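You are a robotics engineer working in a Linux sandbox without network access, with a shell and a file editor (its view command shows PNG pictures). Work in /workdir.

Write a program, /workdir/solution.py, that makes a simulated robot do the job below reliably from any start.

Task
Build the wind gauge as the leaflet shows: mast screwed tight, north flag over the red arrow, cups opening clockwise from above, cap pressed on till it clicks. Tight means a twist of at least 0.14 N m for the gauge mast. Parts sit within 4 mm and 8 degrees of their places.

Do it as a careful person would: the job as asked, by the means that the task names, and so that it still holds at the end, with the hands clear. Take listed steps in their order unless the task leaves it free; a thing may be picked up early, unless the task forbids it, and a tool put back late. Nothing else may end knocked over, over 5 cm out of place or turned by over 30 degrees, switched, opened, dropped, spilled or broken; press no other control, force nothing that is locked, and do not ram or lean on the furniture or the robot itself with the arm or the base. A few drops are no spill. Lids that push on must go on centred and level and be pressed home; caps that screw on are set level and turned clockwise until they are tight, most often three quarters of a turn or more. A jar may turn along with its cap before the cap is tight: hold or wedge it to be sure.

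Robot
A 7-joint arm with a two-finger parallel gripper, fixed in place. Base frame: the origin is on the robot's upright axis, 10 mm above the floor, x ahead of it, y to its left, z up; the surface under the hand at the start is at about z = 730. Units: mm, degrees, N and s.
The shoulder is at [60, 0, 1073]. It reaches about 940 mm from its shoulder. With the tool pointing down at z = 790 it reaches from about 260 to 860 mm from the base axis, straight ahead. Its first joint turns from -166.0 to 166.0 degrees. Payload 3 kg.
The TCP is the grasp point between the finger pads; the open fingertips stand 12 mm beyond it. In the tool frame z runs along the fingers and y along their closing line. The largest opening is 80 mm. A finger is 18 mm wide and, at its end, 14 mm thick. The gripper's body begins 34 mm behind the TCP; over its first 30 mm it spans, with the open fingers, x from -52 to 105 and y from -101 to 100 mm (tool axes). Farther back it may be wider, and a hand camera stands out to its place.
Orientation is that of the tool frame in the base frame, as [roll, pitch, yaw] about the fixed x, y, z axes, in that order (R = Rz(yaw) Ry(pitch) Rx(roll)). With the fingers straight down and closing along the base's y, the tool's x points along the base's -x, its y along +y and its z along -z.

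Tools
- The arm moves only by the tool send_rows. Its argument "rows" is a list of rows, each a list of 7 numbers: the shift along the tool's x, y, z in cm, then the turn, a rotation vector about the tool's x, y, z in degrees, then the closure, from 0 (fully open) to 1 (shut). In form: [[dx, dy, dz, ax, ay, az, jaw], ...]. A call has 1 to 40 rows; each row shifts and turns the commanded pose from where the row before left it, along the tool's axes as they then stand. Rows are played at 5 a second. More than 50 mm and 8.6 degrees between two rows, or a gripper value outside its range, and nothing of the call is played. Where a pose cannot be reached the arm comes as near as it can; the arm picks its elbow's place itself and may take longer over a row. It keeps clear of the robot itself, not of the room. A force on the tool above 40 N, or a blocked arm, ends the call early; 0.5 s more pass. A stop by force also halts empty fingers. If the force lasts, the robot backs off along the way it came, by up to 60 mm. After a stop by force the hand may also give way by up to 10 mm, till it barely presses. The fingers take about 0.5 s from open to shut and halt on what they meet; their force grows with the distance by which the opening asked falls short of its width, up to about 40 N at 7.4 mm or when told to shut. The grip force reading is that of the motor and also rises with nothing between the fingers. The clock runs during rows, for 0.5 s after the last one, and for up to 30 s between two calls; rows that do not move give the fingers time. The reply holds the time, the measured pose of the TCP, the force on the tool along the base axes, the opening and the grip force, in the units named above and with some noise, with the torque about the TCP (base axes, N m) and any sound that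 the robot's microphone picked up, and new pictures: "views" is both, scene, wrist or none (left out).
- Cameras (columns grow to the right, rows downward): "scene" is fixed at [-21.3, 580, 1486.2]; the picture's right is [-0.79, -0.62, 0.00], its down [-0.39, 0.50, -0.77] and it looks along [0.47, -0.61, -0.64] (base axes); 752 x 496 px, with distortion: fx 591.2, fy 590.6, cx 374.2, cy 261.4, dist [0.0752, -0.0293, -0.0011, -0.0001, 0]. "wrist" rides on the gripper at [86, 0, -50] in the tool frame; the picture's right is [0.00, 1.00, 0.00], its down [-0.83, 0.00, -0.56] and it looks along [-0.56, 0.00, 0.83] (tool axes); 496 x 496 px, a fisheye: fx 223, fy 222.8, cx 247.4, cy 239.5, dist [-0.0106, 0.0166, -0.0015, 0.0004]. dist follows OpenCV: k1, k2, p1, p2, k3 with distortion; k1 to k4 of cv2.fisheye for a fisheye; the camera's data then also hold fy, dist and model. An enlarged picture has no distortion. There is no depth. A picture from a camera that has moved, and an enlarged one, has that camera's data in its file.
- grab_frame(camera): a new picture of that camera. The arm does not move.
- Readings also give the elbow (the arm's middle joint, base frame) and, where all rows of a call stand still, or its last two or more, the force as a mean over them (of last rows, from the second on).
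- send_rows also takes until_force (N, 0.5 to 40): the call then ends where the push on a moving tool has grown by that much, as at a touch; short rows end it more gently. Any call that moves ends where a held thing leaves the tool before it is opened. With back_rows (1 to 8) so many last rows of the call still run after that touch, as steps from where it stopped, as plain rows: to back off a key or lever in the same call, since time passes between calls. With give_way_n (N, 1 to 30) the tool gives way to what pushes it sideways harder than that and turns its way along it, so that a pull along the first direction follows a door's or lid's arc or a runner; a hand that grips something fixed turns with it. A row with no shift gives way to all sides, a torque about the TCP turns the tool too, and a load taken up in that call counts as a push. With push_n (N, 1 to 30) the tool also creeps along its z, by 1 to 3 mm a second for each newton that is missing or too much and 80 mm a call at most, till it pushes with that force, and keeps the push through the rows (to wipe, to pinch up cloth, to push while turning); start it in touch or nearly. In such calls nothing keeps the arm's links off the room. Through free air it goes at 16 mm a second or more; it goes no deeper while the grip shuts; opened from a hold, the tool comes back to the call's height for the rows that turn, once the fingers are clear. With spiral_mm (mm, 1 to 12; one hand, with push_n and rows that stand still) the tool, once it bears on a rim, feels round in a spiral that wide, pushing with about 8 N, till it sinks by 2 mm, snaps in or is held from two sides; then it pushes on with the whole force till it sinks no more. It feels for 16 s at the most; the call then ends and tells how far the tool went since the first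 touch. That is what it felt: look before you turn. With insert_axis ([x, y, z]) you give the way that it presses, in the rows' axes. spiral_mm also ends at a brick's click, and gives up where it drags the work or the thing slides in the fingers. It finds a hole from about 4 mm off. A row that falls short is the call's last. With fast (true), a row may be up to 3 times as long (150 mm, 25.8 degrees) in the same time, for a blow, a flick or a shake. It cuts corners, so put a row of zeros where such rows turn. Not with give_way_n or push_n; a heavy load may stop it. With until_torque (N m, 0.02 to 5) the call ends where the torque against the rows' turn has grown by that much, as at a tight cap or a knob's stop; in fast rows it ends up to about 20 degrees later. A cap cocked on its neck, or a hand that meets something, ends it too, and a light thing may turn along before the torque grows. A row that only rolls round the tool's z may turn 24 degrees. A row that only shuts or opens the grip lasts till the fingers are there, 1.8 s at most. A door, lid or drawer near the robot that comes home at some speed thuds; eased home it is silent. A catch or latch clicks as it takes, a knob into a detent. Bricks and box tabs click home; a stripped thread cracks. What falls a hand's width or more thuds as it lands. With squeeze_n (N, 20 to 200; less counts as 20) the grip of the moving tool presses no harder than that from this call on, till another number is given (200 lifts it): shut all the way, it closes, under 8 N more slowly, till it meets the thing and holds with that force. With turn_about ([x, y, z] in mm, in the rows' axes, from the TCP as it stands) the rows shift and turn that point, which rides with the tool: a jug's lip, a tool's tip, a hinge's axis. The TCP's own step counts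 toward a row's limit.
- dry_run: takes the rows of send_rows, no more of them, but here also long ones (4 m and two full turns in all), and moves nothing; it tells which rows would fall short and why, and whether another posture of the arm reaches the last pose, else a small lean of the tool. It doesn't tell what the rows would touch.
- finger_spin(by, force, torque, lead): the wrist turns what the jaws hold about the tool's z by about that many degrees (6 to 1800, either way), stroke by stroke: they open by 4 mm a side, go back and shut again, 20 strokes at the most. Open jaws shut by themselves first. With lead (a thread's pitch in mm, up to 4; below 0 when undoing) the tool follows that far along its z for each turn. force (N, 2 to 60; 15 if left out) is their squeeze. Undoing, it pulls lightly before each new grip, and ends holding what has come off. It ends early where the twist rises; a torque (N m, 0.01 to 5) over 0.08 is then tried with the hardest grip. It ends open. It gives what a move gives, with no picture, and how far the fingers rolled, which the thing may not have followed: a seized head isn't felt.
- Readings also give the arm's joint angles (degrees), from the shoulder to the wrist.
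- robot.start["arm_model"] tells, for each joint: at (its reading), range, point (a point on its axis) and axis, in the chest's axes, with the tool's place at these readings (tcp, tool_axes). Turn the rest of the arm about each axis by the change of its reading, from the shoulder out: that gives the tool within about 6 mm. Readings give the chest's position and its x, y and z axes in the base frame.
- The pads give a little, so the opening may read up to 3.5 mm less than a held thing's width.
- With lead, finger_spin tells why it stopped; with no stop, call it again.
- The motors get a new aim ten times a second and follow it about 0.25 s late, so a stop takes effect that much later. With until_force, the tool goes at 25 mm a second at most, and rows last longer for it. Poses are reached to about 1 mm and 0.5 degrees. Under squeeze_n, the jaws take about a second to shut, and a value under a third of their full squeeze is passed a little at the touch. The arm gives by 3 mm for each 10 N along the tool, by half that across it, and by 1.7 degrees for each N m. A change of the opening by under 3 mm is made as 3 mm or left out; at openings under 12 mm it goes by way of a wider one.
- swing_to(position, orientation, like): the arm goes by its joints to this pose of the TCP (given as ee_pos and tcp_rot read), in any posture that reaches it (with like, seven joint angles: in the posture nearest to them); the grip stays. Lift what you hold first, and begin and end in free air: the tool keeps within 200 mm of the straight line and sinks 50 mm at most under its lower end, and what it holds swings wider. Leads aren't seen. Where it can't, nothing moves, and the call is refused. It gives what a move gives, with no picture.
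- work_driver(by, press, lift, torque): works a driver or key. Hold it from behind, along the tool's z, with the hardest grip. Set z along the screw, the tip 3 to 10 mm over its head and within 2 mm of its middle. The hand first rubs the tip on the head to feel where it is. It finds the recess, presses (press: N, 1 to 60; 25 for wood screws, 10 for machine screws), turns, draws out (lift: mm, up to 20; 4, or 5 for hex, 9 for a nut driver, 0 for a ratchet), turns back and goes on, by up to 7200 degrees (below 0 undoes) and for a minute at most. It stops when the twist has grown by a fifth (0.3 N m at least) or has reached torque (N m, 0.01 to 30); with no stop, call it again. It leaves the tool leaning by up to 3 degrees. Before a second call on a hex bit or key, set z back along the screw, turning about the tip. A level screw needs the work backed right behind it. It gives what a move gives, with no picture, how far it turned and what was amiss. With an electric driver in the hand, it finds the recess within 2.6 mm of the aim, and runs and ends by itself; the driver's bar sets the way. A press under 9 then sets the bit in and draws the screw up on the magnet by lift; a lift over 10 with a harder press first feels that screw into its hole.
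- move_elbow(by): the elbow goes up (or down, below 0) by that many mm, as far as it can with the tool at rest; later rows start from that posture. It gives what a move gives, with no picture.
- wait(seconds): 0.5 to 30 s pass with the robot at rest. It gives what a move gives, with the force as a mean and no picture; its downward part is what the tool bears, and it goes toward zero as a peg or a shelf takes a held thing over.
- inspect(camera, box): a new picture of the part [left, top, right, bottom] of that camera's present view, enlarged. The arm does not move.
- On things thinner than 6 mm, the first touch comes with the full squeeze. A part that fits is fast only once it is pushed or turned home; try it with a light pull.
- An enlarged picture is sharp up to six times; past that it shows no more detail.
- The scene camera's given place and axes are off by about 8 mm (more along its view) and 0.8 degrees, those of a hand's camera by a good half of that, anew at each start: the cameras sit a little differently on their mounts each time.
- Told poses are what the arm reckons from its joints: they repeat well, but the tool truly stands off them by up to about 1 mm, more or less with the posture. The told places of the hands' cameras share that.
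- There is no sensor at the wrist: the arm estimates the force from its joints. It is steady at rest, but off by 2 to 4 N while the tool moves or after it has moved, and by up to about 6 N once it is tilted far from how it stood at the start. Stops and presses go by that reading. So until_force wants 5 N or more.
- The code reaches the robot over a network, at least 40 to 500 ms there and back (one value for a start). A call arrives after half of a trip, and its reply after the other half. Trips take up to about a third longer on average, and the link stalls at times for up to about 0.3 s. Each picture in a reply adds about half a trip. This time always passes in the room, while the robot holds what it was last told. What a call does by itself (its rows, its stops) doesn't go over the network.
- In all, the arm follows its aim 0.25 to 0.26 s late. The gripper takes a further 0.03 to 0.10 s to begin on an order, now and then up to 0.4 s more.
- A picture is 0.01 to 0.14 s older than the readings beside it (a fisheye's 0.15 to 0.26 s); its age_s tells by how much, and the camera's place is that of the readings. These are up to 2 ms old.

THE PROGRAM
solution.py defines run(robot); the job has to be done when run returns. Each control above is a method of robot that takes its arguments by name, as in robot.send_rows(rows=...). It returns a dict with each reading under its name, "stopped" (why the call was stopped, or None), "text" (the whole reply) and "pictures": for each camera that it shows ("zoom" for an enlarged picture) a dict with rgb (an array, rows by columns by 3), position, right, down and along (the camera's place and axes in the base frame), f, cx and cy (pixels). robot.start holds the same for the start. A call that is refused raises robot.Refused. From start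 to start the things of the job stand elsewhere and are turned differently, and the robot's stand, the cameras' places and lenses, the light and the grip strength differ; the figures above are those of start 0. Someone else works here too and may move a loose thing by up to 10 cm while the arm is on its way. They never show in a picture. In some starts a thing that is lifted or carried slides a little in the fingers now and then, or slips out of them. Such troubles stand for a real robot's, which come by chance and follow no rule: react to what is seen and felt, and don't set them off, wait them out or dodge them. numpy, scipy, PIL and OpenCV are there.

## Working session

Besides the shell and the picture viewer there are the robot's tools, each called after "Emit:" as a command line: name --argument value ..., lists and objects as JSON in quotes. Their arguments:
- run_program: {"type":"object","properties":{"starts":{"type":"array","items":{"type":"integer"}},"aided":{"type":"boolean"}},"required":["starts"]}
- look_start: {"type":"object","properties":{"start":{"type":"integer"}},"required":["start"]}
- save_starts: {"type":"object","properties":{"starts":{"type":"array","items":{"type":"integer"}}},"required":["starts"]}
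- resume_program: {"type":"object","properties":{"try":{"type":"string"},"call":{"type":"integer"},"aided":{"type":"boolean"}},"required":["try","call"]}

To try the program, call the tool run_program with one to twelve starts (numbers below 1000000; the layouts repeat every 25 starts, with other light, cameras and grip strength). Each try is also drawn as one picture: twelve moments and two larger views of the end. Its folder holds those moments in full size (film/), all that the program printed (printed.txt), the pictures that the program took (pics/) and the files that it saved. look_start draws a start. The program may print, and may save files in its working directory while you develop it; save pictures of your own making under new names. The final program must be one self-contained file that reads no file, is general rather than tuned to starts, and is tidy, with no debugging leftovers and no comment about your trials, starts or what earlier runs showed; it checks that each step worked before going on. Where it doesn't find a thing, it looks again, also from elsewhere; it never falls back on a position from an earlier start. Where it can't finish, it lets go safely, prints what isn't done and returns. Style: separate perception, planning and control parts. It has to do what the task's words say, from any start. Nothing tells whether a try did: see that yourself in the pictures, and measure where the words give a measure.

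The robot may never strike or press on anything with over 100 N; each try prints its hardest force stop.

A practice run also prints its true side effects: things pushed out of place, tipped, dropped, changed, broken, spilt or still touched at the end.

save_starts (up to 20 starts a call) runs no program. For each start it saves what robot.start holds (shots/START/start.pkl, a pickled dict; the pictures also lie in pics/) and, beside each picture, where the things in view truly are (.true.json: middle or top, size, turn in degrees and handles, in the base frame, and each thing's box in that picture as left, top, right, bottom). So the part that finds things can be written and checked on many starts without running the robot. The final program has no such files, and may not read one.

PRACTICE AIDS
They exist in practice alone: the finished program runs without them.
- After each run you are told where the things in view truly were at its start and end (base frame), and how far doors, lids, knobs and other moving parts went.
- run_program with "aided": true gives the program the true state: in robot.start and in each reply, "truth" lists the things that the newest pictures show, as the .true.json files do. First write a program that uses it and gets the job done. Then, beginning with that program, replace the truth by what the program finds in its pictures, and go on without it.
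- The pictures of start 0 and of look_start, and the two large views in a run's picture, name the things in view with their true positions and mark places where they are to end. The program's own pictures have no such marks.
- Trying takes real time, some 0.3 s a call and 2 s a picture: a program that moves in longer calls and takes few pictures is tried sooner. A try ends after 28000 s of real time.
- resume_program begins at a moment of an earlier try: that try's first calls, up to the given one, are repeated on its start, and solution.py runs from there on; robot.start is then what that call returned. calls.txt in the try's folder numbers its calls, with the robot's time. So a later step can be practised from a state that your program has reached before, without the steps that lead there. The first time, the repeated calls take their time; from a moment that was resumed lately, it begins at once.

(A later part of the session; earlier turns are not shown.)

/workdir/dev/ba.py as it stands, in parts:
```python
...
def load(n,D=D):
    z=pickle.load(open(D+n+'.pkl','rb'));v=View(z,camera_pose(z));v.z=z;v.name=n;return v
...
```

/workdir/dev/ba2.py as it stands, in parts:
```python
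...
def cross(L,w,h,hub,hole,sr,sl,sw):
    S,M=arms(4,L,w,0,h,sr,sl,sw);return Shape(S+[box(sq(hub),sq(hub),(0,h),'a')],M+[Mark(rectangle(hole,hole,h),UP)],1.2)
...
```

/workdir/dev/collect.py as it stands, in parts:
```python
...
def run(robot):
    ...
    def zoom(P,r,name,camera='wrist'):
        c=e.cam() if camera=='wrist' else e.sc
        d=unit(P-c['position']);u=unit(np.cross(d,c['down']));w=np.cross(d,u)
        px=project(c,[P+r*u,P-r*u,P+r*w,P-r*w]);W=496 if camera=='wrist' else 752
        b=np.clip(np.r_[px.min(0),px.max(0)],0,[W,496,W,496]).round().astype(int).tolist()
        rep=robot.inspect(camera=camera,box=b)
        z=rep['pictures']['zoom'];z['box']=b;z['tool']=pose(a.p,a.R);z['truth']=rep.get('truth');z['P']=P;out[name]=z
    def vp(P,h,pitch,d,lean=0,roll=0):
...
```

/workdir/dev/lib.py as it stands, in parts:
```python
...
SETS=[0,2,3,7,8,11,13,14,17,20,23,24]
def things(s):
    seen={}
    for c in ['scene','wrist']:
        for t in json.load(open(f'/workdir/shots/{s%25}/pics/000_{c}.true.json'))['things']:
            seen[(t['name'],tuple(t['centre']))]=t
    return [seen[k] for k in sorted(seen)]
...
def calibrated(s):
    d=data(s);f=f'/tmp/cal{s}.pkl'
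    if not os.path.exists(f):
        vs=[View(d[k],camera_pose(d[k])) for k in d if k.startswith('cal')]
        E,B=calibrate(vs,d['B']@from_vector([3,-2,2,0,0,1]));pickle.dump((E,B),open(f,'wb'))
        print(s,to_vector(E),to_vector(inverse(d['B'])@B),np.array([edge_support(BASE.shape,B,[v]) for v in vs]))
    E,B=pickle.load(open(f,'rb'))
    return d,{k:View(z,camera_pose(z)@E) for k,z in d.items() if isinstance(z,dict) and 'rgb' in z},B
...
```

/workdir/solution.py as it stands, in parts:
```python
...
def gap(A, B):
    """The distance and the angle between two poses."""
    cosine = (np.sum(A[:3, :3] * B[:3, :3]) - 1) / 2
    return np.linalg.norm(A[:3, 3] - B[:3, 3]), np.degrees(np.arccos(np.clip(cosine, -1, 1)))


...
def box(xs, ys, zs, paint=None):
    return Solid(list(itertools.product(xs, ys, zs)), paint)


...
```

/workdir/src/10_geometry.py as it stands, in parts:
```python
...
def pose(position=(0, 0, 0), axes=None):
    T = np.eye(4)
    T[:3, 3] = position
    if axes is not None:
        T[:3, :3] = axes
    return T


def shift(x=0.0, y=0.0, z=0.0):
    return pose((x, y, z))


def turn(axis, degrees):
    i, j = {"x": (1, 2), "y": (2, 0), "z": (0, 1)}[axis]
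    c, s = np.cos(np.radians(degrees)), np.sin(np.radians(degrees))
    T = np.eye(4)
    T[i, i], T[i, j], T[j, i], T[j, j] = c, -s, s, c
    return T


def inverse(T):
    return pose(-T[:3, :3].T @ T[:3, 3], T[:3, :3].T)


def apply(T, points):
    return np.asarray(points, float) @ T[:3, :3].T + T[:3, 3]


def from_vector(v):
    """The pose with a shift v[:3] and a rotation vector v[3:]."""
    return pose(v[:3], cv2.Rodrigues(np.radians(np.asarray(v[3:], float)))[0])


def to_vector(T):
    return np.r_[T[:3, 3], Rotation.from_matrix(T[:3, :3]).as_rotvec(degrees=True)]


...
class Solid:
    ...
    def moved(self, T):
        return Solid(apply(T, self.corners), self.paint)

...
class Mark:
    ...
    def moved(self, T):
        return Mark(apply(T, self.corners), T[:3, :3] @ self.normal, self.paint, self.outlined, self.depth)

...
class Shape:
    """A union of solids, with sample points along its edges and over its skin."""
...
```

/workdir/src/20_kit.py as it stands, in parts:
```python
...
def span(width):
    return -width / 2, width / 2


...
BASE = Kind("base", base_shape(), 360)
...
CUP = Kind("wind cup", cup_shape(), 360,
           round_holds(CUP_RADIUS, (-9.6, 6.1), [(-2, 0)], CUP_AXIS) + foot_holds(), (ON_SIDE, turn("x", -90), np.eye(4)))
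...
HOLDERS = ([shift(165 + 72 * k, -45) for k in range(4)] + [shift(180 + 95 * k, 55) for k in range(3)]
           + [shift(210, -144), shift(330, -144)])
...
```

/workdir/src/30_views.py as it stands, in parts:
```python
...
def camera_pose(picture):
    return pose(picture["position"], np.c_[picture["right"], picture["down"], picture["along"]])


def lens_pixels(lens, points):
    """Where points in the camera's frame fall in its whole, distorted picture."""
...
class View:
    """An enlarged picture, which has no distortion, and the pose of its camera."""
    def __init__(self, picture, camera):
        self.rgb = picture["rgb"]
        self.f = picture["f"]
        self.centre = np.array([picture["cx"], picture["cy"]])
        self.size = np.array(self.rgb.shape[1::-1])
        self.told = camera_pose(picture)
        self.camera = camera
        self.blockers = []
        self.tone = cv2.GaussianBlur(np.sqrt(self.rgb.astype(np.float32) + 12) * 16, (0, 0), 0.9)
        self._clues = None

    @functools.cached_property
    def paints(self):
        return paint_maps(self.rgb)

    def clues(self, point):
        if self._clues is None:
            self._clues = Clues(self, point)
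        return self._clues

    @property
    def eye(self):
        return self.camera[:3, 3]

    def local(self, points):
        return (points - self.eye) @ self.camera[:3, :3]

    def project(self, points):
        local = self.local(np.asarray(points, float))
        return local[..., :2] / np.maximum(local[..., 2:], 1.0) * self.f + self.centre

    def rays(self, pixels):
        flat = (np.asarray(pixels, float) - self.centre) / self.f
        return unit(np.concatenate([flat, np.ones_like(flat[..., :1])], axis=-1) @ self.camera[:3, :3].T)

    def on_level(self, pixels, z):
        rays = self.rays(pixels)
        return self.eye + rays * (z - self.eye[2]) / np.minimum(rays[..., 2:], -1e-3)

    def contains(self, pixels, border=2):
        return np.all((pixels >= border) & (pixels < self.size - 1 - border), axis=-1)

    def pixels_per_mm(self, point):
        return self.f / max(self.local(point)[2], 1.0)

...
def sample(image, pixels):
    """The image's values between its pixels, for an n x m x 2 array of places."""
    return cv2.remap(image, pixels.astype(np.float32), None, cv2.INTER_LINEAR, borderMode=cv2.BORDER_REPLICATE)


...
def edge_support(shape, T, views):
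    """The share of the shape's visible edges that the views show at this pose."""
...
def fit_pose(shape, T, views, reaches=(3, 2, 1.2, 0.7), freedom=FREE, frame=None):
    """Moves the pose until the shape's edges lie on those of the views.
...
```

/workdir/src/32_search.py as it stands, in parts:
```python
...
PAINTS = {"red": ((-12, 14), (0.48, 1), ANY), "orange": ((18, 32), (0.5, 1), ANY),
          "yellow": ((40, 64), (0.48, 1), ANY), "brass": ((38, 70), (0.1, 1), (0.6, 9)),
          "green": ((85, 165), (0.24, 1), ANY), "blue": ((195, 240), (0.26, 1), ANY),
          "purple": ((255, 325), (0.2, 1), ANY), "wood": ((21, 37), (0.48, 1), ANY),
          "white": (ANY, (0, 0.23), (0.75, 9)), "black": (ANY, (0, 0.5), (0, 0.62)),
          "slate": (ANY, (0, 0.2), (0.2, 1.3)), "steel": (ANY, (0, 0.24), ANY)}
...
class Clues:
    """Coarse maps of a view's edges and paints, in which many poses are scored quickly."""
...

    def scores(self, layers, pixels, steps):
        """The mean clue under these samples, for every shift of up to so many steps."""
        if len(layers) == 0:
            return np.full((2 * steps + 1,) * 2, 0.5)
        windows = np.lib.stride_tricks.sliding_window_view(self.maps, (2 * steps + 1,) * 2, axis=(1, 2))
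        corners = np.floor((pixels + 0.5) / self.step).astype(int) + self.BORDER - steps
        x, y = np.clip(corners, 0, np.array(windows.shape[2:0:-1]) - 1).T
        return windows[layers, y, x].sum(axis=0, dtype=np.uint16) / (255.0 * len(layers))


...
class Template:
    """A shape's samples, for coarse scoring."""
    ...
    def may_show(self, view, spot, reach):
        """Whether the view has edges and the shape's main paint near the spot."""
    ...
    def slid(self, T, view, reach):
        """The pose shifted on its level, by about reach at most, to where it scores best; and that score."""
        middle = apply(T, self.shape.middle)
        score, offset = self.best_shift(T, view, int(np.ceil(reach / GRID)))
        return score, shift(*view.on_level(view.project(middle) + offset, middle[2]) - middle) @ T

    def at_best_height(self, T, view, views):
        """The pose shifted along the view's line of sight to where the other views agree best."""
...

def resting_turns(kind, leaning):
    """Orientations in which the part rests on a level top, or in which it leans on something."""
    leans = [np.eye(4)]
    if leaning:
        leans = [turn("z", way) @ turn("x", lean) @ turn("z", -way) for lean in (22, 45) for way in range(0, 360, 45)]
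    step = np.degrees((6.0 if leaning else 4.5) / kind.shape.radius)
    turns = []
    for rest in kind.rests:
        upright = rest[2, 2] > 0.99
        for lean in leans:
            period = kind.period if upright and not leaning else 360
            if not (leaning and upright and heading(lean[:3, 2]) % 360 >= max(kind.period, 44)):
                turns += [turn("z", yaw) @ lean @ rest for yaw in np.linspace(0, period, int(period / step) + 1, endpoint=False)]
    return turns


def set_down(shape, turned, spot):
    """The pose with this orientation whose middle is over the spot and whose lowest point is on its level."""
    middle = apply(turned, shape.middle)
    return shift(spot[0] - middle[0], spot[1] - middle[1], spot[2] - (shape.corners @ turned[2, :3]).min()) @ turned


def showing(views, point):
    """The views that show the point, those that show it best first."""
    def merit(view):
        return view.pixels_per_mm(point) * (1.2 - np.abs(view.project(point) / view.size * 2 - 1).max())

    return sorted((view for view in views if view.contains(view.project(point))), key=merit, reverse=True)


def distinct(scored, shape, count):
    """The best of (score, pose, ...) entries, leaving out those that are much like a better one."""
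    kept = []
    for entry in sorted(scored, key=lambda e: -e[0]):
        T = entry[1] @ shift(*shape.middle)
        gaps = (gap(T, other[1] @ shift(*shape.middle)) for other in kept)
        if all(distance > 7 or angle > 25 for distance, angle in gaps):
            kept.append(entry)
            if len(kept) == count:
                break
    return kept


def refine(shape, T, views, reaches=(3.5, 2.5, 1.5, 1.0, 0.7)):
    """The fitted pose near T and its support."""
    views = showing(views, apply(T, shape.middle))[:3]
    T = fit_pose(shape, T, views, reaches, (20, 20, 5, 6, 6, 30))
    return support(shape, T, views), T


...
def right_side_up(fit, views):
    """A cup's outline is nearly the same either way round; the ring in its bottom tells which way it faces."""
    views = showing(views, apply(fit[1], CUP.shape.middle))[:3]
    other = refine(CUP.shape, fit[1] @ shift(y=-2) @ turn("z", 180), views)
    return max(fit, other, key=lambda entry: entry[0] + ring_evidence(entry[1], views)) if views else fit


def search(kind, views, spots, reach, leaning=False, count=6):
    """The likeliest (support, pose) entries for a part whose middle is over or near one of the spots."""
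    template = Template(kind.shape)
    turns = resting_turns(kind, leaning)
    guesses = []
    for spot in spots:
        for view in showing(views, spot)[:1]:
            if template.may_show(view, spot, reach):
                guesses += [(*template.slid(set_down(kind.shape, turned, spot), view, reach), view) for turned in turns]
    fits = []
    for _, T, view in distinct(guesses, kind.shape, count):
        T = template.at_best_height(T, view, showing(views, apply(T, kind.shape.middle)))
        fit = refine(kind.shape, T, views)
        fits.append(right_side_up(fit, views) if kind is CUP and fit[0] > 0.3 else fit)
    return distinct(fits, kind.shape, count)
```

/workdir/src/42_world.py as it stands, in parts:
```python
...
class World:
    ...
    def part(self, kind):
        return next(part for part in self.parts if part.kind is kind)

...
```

View /workdir/pics/a.png

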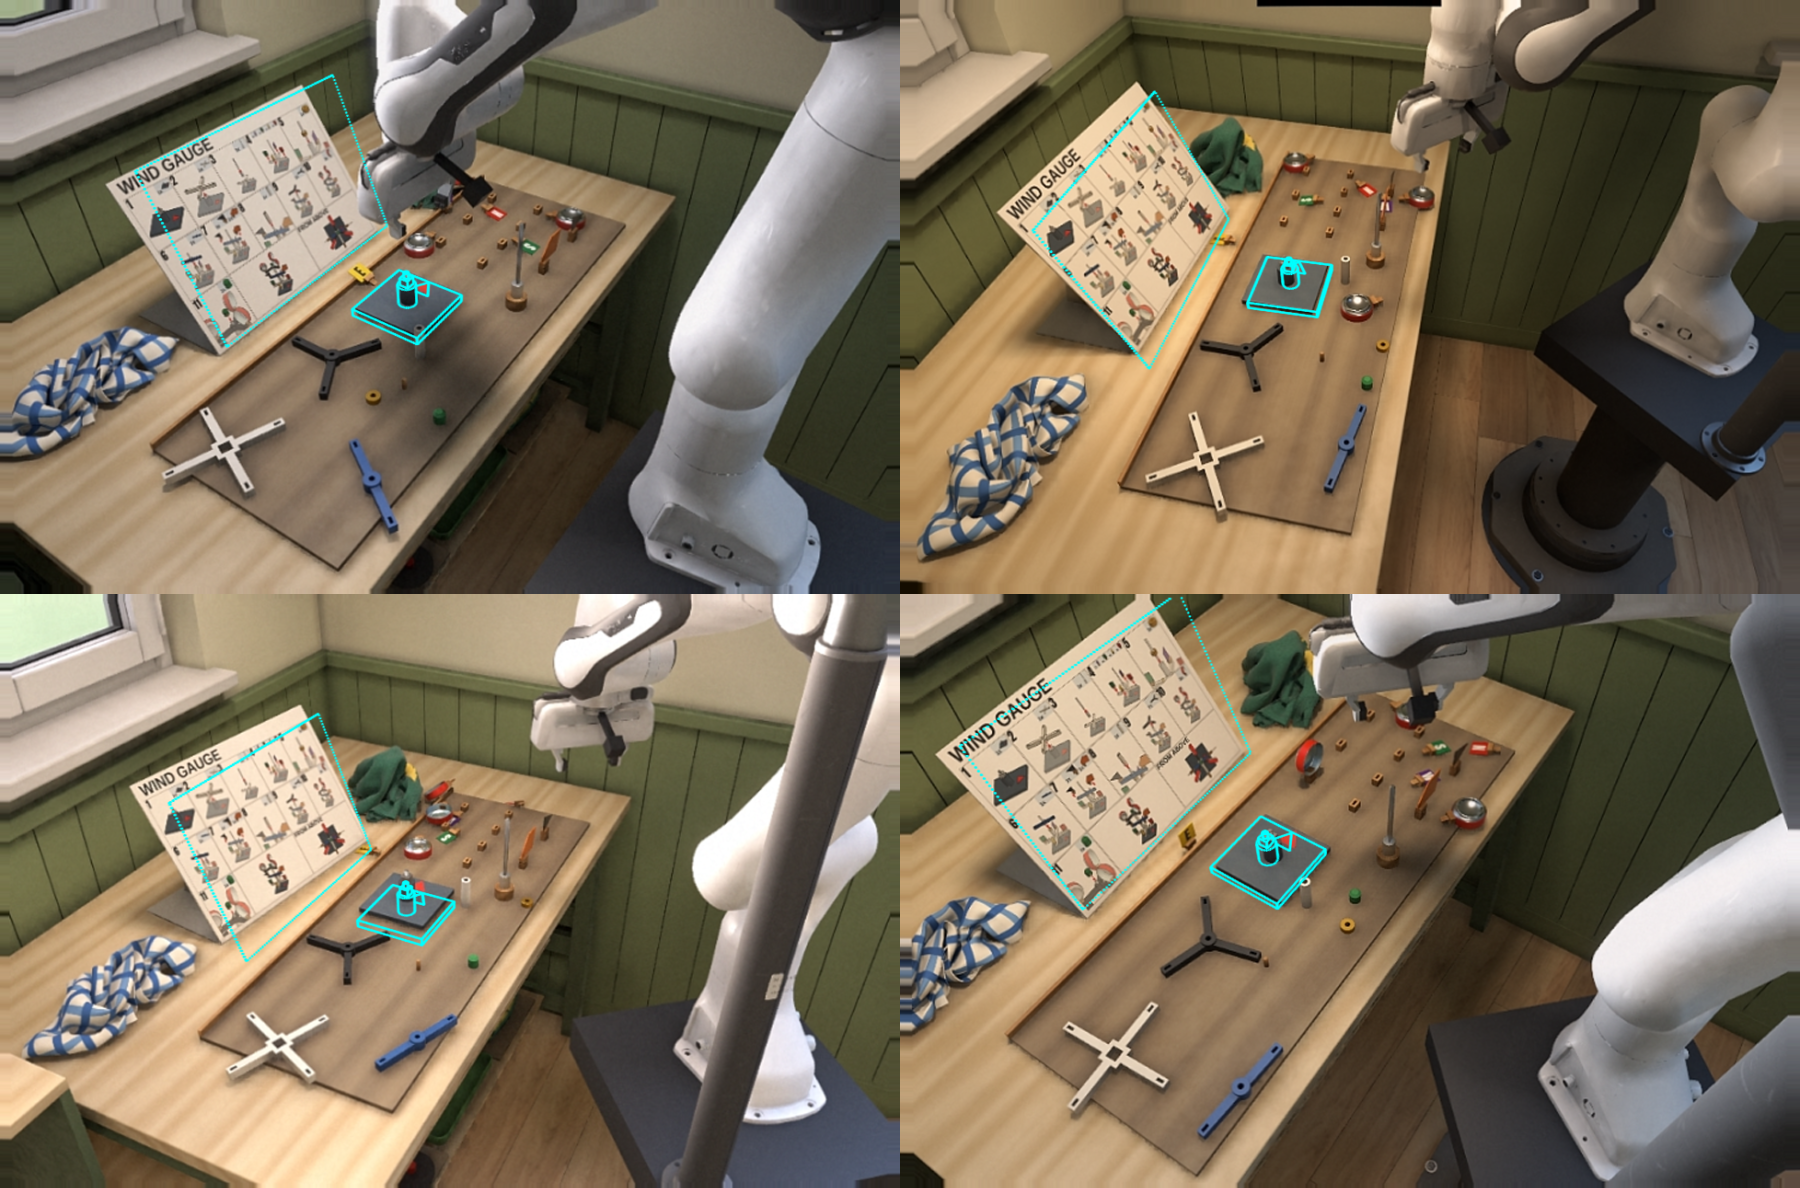

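```bash
cd /workdir && python3 - <<'EOF'
s=open('src/32_search.py').read()
a=s.index('def resting_turns');b=s.index('def set_down')
s=s[:a]+'''def resting_turns(kind, unusual):
    """Orientations in which the part rests on a level top; unusual ones are those of a fallen or leaning part."""
    def all_round(rest, period, spacing):
        count = int(np.radians(period) * kind.shape.radius / spacing) + 1
        return [turn("z", yaw) @ rest for yaw in np.linspace(0, period, count, endpoint=False)]

    turns = []
    for rest in kind.falls if unusual else kind.rests:
        turns += all_round(rest, kind.period if abs(rest[2, 2]) > 0.99 else 360, 4.5)
    if unusual and kind.period:
        for rest, lean in itertools.product(kind.rests, (22, 45) if kind.shape.radius < 60 else (9,)):
            for way in np.arange(0, kind.period if rest[2, 2] > 0.99 else 360, 45):
                turns += all_round(turn("x", lean) @ turn("z", way) @ rest, 360, 6.5)
    return turns


'''+s[b:]
s=s.replace('''def showing(views, point):''','''def showing(views, point, border=2):''').replace('if view.contains(view.project(point))), key','if view.contains(view.project(point), border)), key')
a=s.index('def distinct');b=s.index('def refine')
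s=s[:a]+'''def distinct(scored, shape, count, at_one_place):
    """The best of (score, pose, ...) entries, leaving out those that are much like better ones."""
    kept, middles = [], []
    for entry in sorted(scored, key=lambda e: -e[0]):
        T = entry[1] @ shift(*shape.middle)
        gaps = np.reshape([gap(T, other) for other in middles], (-1, 2))
        if not np.any(np.all(gaps < (7, 25), axis=1)) and np.sum(gaps[:, 0] < 35) < at_one_place:
            kept.append(entry)
            middles.append(T)
            if len(kept) == count:
                break
    return kept


'''+s[b:]
a=s.index('def search(')
s=s[:a]+'''def search(kind, views, spots, reach, unusual=False):
    """The likeliest (support, pose) entries for a part whose middle is within reach of a point over one of the spots."""
    template = Template(kind.shape)
    turns = resting_turns(kind, unusual)
    guesses = []
    for spot in spots:
        for view in showing(views, spot, -30)[:1]:
            if template.may_show(view, spot, reach):
                guesses += [(*template.slid(set_down(kind.shape, turned, spot), view, reach), view) for turned in turns]
    fits = []
    for _, T, view in distinct(guesses, kind.shape, 8, 6 if len(spots) == 1 else 3):
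        T = template.at_best_height(T, view, showing(views, apply(T, kind.shape.middle)))
        fit = refine(kind.shape, T, views)
        fits.append(right_side_up(fit, views) if kind is CUP and fit[0] > 0.3 else fit)
    return sorted(fits, key=lambda fit: -fit[0])


def red_spots(view, level):
    """Where on this level the view shows patches of red."""
    _, _, stats, centres = cv2.connectedComponentsWithStats((view.paints[list(PAINTS).index("red")] > 0.6).astype(np.uint8))
    largest = 1 + np.argsort(-stats[1:, cv2.CC_STAT_AREA])[:15]
    return view.on_level(centres[largest], level)
'''
s=s.replace('''    def scores(self, layers''','''    def erase(self, outline):
        """Forgets what lies within these pixels' hull: it is accounted for."""
        hull = cv2.convexHull(np.floor((outline + 0.5) / self.step).astype(np.int32) + self.BORDER)
        mask = cv2.fillConvexPoly(np.zeros(self.maps.shape[1:], np.uint8), hull, 1)
        self.maps[:, cv2.dilate(mask, None) > 0] = self.UNSEEN

    def scores(self, layers''')
open('src/32_search.py','w').write(s)
s=open('src/30_views.py').read()
s=s.replace('''    @property
    def eye(self):''','''    def account_for(self, shape, T):
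        """Notes a known thing: it hides what is behind it, and no other part is sought in it."""
        middle = apply(T, shape.middle)
        if self.contains(self.project(middle), -1.3 * shape.radius * self.pixels_per_mm(middle)):
            self.blockers.append((shape, T))

    @property
    def eye(self):''')
s=s.replace('''        if self._clues is None:
            self._clues = Clues(self, point)
        return self._clues
''','''        """The coarse maps, at the scale that suits the first point asked about."""
        if self._clues is None:
            self._clues = Clues(self, point)
        for shape, T in self.blockers[self._erased:]:
            for solid in shape.solids if shape is not BASE.shape else ():
                self._clues.erase(self.project(apply(T, solid.corners)))
        self._erased = len(self.blockers)
        return self._clues
''').replace('self._clues = None\n','self._clues, self._erased = None, 0\n',1)
open('src/30_views.py','w').write(s)
EOF
cat >> dev/lib.py <<'EOF'
def scene_view(c):
    u,v=np.meshgrid(np.arange(752.),np.arange(496.));f=c['f']
    px=lens_pixels(c,np.c_[(u.ravel()-c['cx']),(v.ravel()-c['cy']),u.ravel()*0+f]).reshape(496,752,2)
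    return View(dict(c,rgb=sample(c['rgb'],px)),camera_pose(c))
def start(s): return pickle.load(open(f'/workdir/shots/{s%25}/start.pkl','rb'))
def true_base(s):
    m=[t for t in things(s) if t['name']=='gauge mast'][0]
    return shift(*m['centre'][:2],m['foot_top_z'][0])@turn('z',m['yaw'])@shift(-100,150)
EOF
cat > /tmp/c.py <<'EOF'
exec(open('/workdir/dev/lib.py').read())
TR=Shape([box(span(872),(-210,120),(-9,0)),box(span(872),(114,120),(0,12))]+BASE.shape.solids+[box(span(18),span(12),(0,14)).moved(T) for T in HOLDERS[:7]],spacing=4)
G=np.stack(np.meshgrid(np.arange(200,560,10),np.arange(100,420,10),np.arange(-5,150,5),indexing='ij'),-1);acc=0;res=[];pack=[]
for s in range(25):
    v=scene_view(start(s)['pictures']['scene']);B=true_base(s);t=time.time()
    r=search(BASE,[v],red_spots(v,750),55)
    print(s,'%.2f/%.2f'%(r[0][0],max([0]+[x[0] for x in r if gap(x[1],r[0][1])[0]>50])),to_vector(inverse(B)@r[0][1])[[0,1,2,5]].round(),end=' | ')
    # correct the camera
    u0,u1=v.project(apply(B,[0,0,20])),v.project(apply(r[0][1],[0,0,20]));a,b=v.rays(u0),v.rays(u1)
    v.camera=pose(v.eye,from_vector(np.r_[0,0,0,np.degrees(np.cross(b,a))])[:3,:3]@v.camera[:3,:3])
    T=fit_pose(TR,B,[v],(12,8,5,3),(10,10,10,1,1,1));v.camera=B@inverse(T)@v.camera
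    m=np.maximum(v.paints[4],v.paints[2]);px=v.project(apply(B,G));acc=acc+sample(m,px.reshape(36,-1,2)).reshape(G.shape[:3])
    pack.append((v,B))
print()
ok=acc>np.percentile(acc,99)*.75
for s in SETS:
    d,V,B=calibrated(s)
    for k in ('sur3','sur4'):
        v=V[k];m=cv2.dilate(np.maximum(np.maximum(v.paints[4],v.paints[2]),v.paints[9]),None,iterations=4);px=v.project(apply(B,G));ok&=(sample(m,px.reshape(36,-1,2)).reshape(G.shape[:3])>.3)|~v.contains(px)
H=np.where(ok,G[...,2],-9).max(2)
print('x',G[::2,0,0,0])
for j in range(2,24,2): print(G[0,j,0,1],H[::2,j])
def leaf(w,h,a): return Shape([box(span(w),(0,1),(0,h),'white').moved(turn('x',-a))],spacing=6)
x=np.array([440,310,27.]);Ts=[B@shift(-15,195,-9) for v,B in pack]
for it in range(4):
    L=leaf(*x)
    Ts=[max((fit_pose(L,T@shift(0,dy)@turn('z',a),[v],(25,15,8,4),(30,30,.01,.01,.01,10)) for dy in(-15,0,15) for a in(-5,0,5)),key=lambda T:edge_support(L,T,[v])) for T,(v,B) in zip(Ts,pack)]
    for j,st in enumerate((5,4,1.2)):
        sc=[]
        for k in range(-4,5):
            y=x.copy();y[j]+=k*st/(1+it);L=leaf(*y);sc.append((np.mean([edge_support(L,fit_pose(L,T,[v],(6,3),(30,30,.01,.01,.01,10)),[v]) for T,(v,B) in zip(Ts,pack)]),tuple(y)))
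        x=np.array(max(sc)[1])
    print(x,max(sc)[0])
print(np.array([np.r_[to_vector(inverse(B)@T)[[0,1,5]],100*edge_support(leaf(*x),T,[v])] for T,(v,B) in zip(Ts,pack)]).round().astype(int).T)
EOF
time python3 /tmp/c.py
```

```text
0 0.63/0.30 [-3. -5.  9. -0.] | 1 0.79/0.38 [-12.  -2.  -5.   0.] | 2 0.76/0.16 [-1. 12.  6. -0.] | 3 0.74/0.17 [-2.  9.  5. -1.] | 4 0.77/0.22 [7. 9. 6. 0.] | 5 0.66/0.21 [ -1. -22.   6.   0.] | 6 0.81/0.00 [-11.  17.  -6.   0.] | 7 0.85/0.26 [-4.  6. -4. -0.] | 8 0.78/0.35 [-1. 15. -1.  0.] | 9 0.61/0.24 [28. -7. -5.  0.] | 10 0.84/0.18 [10. 19. -7.  0.] | 11 0.82/0.21 [ 8. -3. -1. -0.] | 12 0.79/0.39 [  1. -27.  -0.   0.] | 13 0.83/0.23 [ 8. 10. -5.  0.] | 14 0.79/0.21 [42. 20. -1. -1.] | 15 0.75/0.38 [ 8. 26. -2.  1.] | 16 0.82/0.15 [ 3.  1. -7.  0.] | 17 0.78/0.21 [-5. -1. -9. -0.] | 18 0.80/0.21 [ 4. 24. -1.  1.] | 19 0.66/0.30 [  7. -14.  -1.   0.] | 20 0.82/0.22 [ 9. -2. -5.  0.] | 21 0.76/0.17 [-12.  11.   3.  -0.] | 22 0.81/0.15 [-9. -3. -7. -0.] | 23 0.75/0.23 [-16.   3.   1.   0.] | 24 0.76/0.23 [-1. -9.  4.  1.] | 
x [200 220 240 260 280 300 320 340 360 380 400 420 440 460 480 500 520 540]
120 [-9 -9 -9 -9 -9 -9 -9 -9 -9 -9 -9 -9 -9 -9 -9 -9 -9 -9]
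140 [ -9  -9 145 135 105 110  55  -9  -9  -9  -9  -9  -9  -9  -9  -9  -9  -9]
160 [ -9 145 145 145 140 125 125  95  -9  -9  -9  -9  -9  -9  -9  -9  -9  -9]
180 [ -9  -9 140 145 145 140 145 100  90  65  -9  -9  -9  -9  -9  -9  -9  -9]
200 [ -9  -9  40 115 140 135 140 135 110  80  65  10  -9  -9  -9  -9  -9  -9]
220 [ -9  -9  -9  80 110 125 125 120 120 105  60  50  -9  -9  -9  -9  -9  -9]
240 [ -9  -9  -9  30  60 110 110 105 100 100  85  60   0  -9  -9  -9  -9  -9]
260 [-9 -9 -9 -9 15 75 95 95 90 85 80 70 15 -9 -9 -9 -9 -9]
280 [-9 -9 -9 -9 -9 -9 75 80 75 70 60 55 15 -9 -9 -9 -9 -9]
300 [-9 -9 -9 -9 -9 -9 -9 60 60 55 45 40  0 -9 -9 -9 -9 -9]
320 [-9 -9 -9 -9 -9 -9 -9 -9 35 35 25 25 -9 -9 -9 -9 -9 -9]
[430.  310.   28.2] 0.6612614461395202
[420.  306.   28.8] 0.7775816827799753
[418.33 303.33  28.8 ] 0.8689028238311035
[419.58 302.33  29.1 ] 0.9081357695572301
[[-43 -33  15  10   7   3 -15  20  -2  -9  15 -29 -23 -12 -28 -39 -32 -27 -22 -41  10 -22  -5  17 -17]
 [190 213 214 207 174 184 208 222 213 222 195 189 150 212 213 152 202 190 212 187 189 203 174 277 219]
 [  1   1  19  -3  -6   1  -3  10   5  -8   7   3   1   7  -7  -3   1  -7 -13   0   7  -5   9   0 -10]
 [ 76  87  94  75  82  76  81  88  77  95  81  90  80  91  85  80  93  76  88  96  88  93  90  63  85]]
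real	0m33.108s
user	0m32.305s
sys	0m0.760s
```

```bash
cd /workdir && cat > /tmp/c.py <<'EOF'
exec(open('/workdir/dev/lib.py').read())
X_,Y_=np.meshgrid(np.arange(220,480,1.),np.arange(120,290,1.));zs=np.arange(-10,100,2.)
vs=[]
for s in SETS:
    d,V,B=calibrated(s);vs+=[(v,B,np.log(v.tone.mean(2))) for k,v in V.items() if v.contains(v.project(apply(B,[320,170,10])),-60)]
S=[]
for z in zs:
    tot=0;n=0
    for v,B,g in vs:
        px=v.project(apply(B,np.stack([X_,Y_,X_*0+z],-1)));a=sample(g,px);a=cv2.GaussianBlur(a,(0,0),1)-cv2.GaussianBlur(a,(0,0),4);m=v.contains(px,8)
        a=a/np.sqrt(cv2.GaussianBlur(a*a,(0,0),5)+1e-5);tot=tot+a*m;n=n+m
    S.append(cv2.GaussianBlur((tot**2-n)/np.maximum(n*(n-1),2),(0,0),4))
H=zs[np.argmax(S,0)];ok=np.max(S,0)>.5
print('  ',X_[0,::20].astype(int))
for j in range(10,170,15): print(int(Y_[j,0]),' '.join('%3d'%h if o else '  .' for h,o in zip(H[j,::20],ok[j,::20])))
EOF
python3 /tmp/c.py
```

```text
   [220 240 260 280 300 320 340 360 380 400 420 440 460]
130   .   .   .   .   .   .   .   .   .   .   .   .   .
145   .  18   .   2 -10   .  -4   .   .   .   .   6   2
160   .   .   .  -8   .   .   .   .   .   .   .   .   .
175   .   .   .  -4  16   .  98  54  56   .   .   .   .
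190   .   .  -2  64  24  36  48   .  40  56   .  -4   .
205   .   . -10   .  34  26   .   .  50   .   .  -2   .
220   .   .  16  20  20   .   .   .   .   .   .   .   .
235   .   .   .   .   .   .   .   .   .   .   .   .   .
250   .   . -10   .   .   .   .   .   .   .   .   .   .
265   .   .   .   .   .   .   .   .  -8   .   .   .   .
280   .   .   .   .   .   .   .   .   .   .   .   .   .
```

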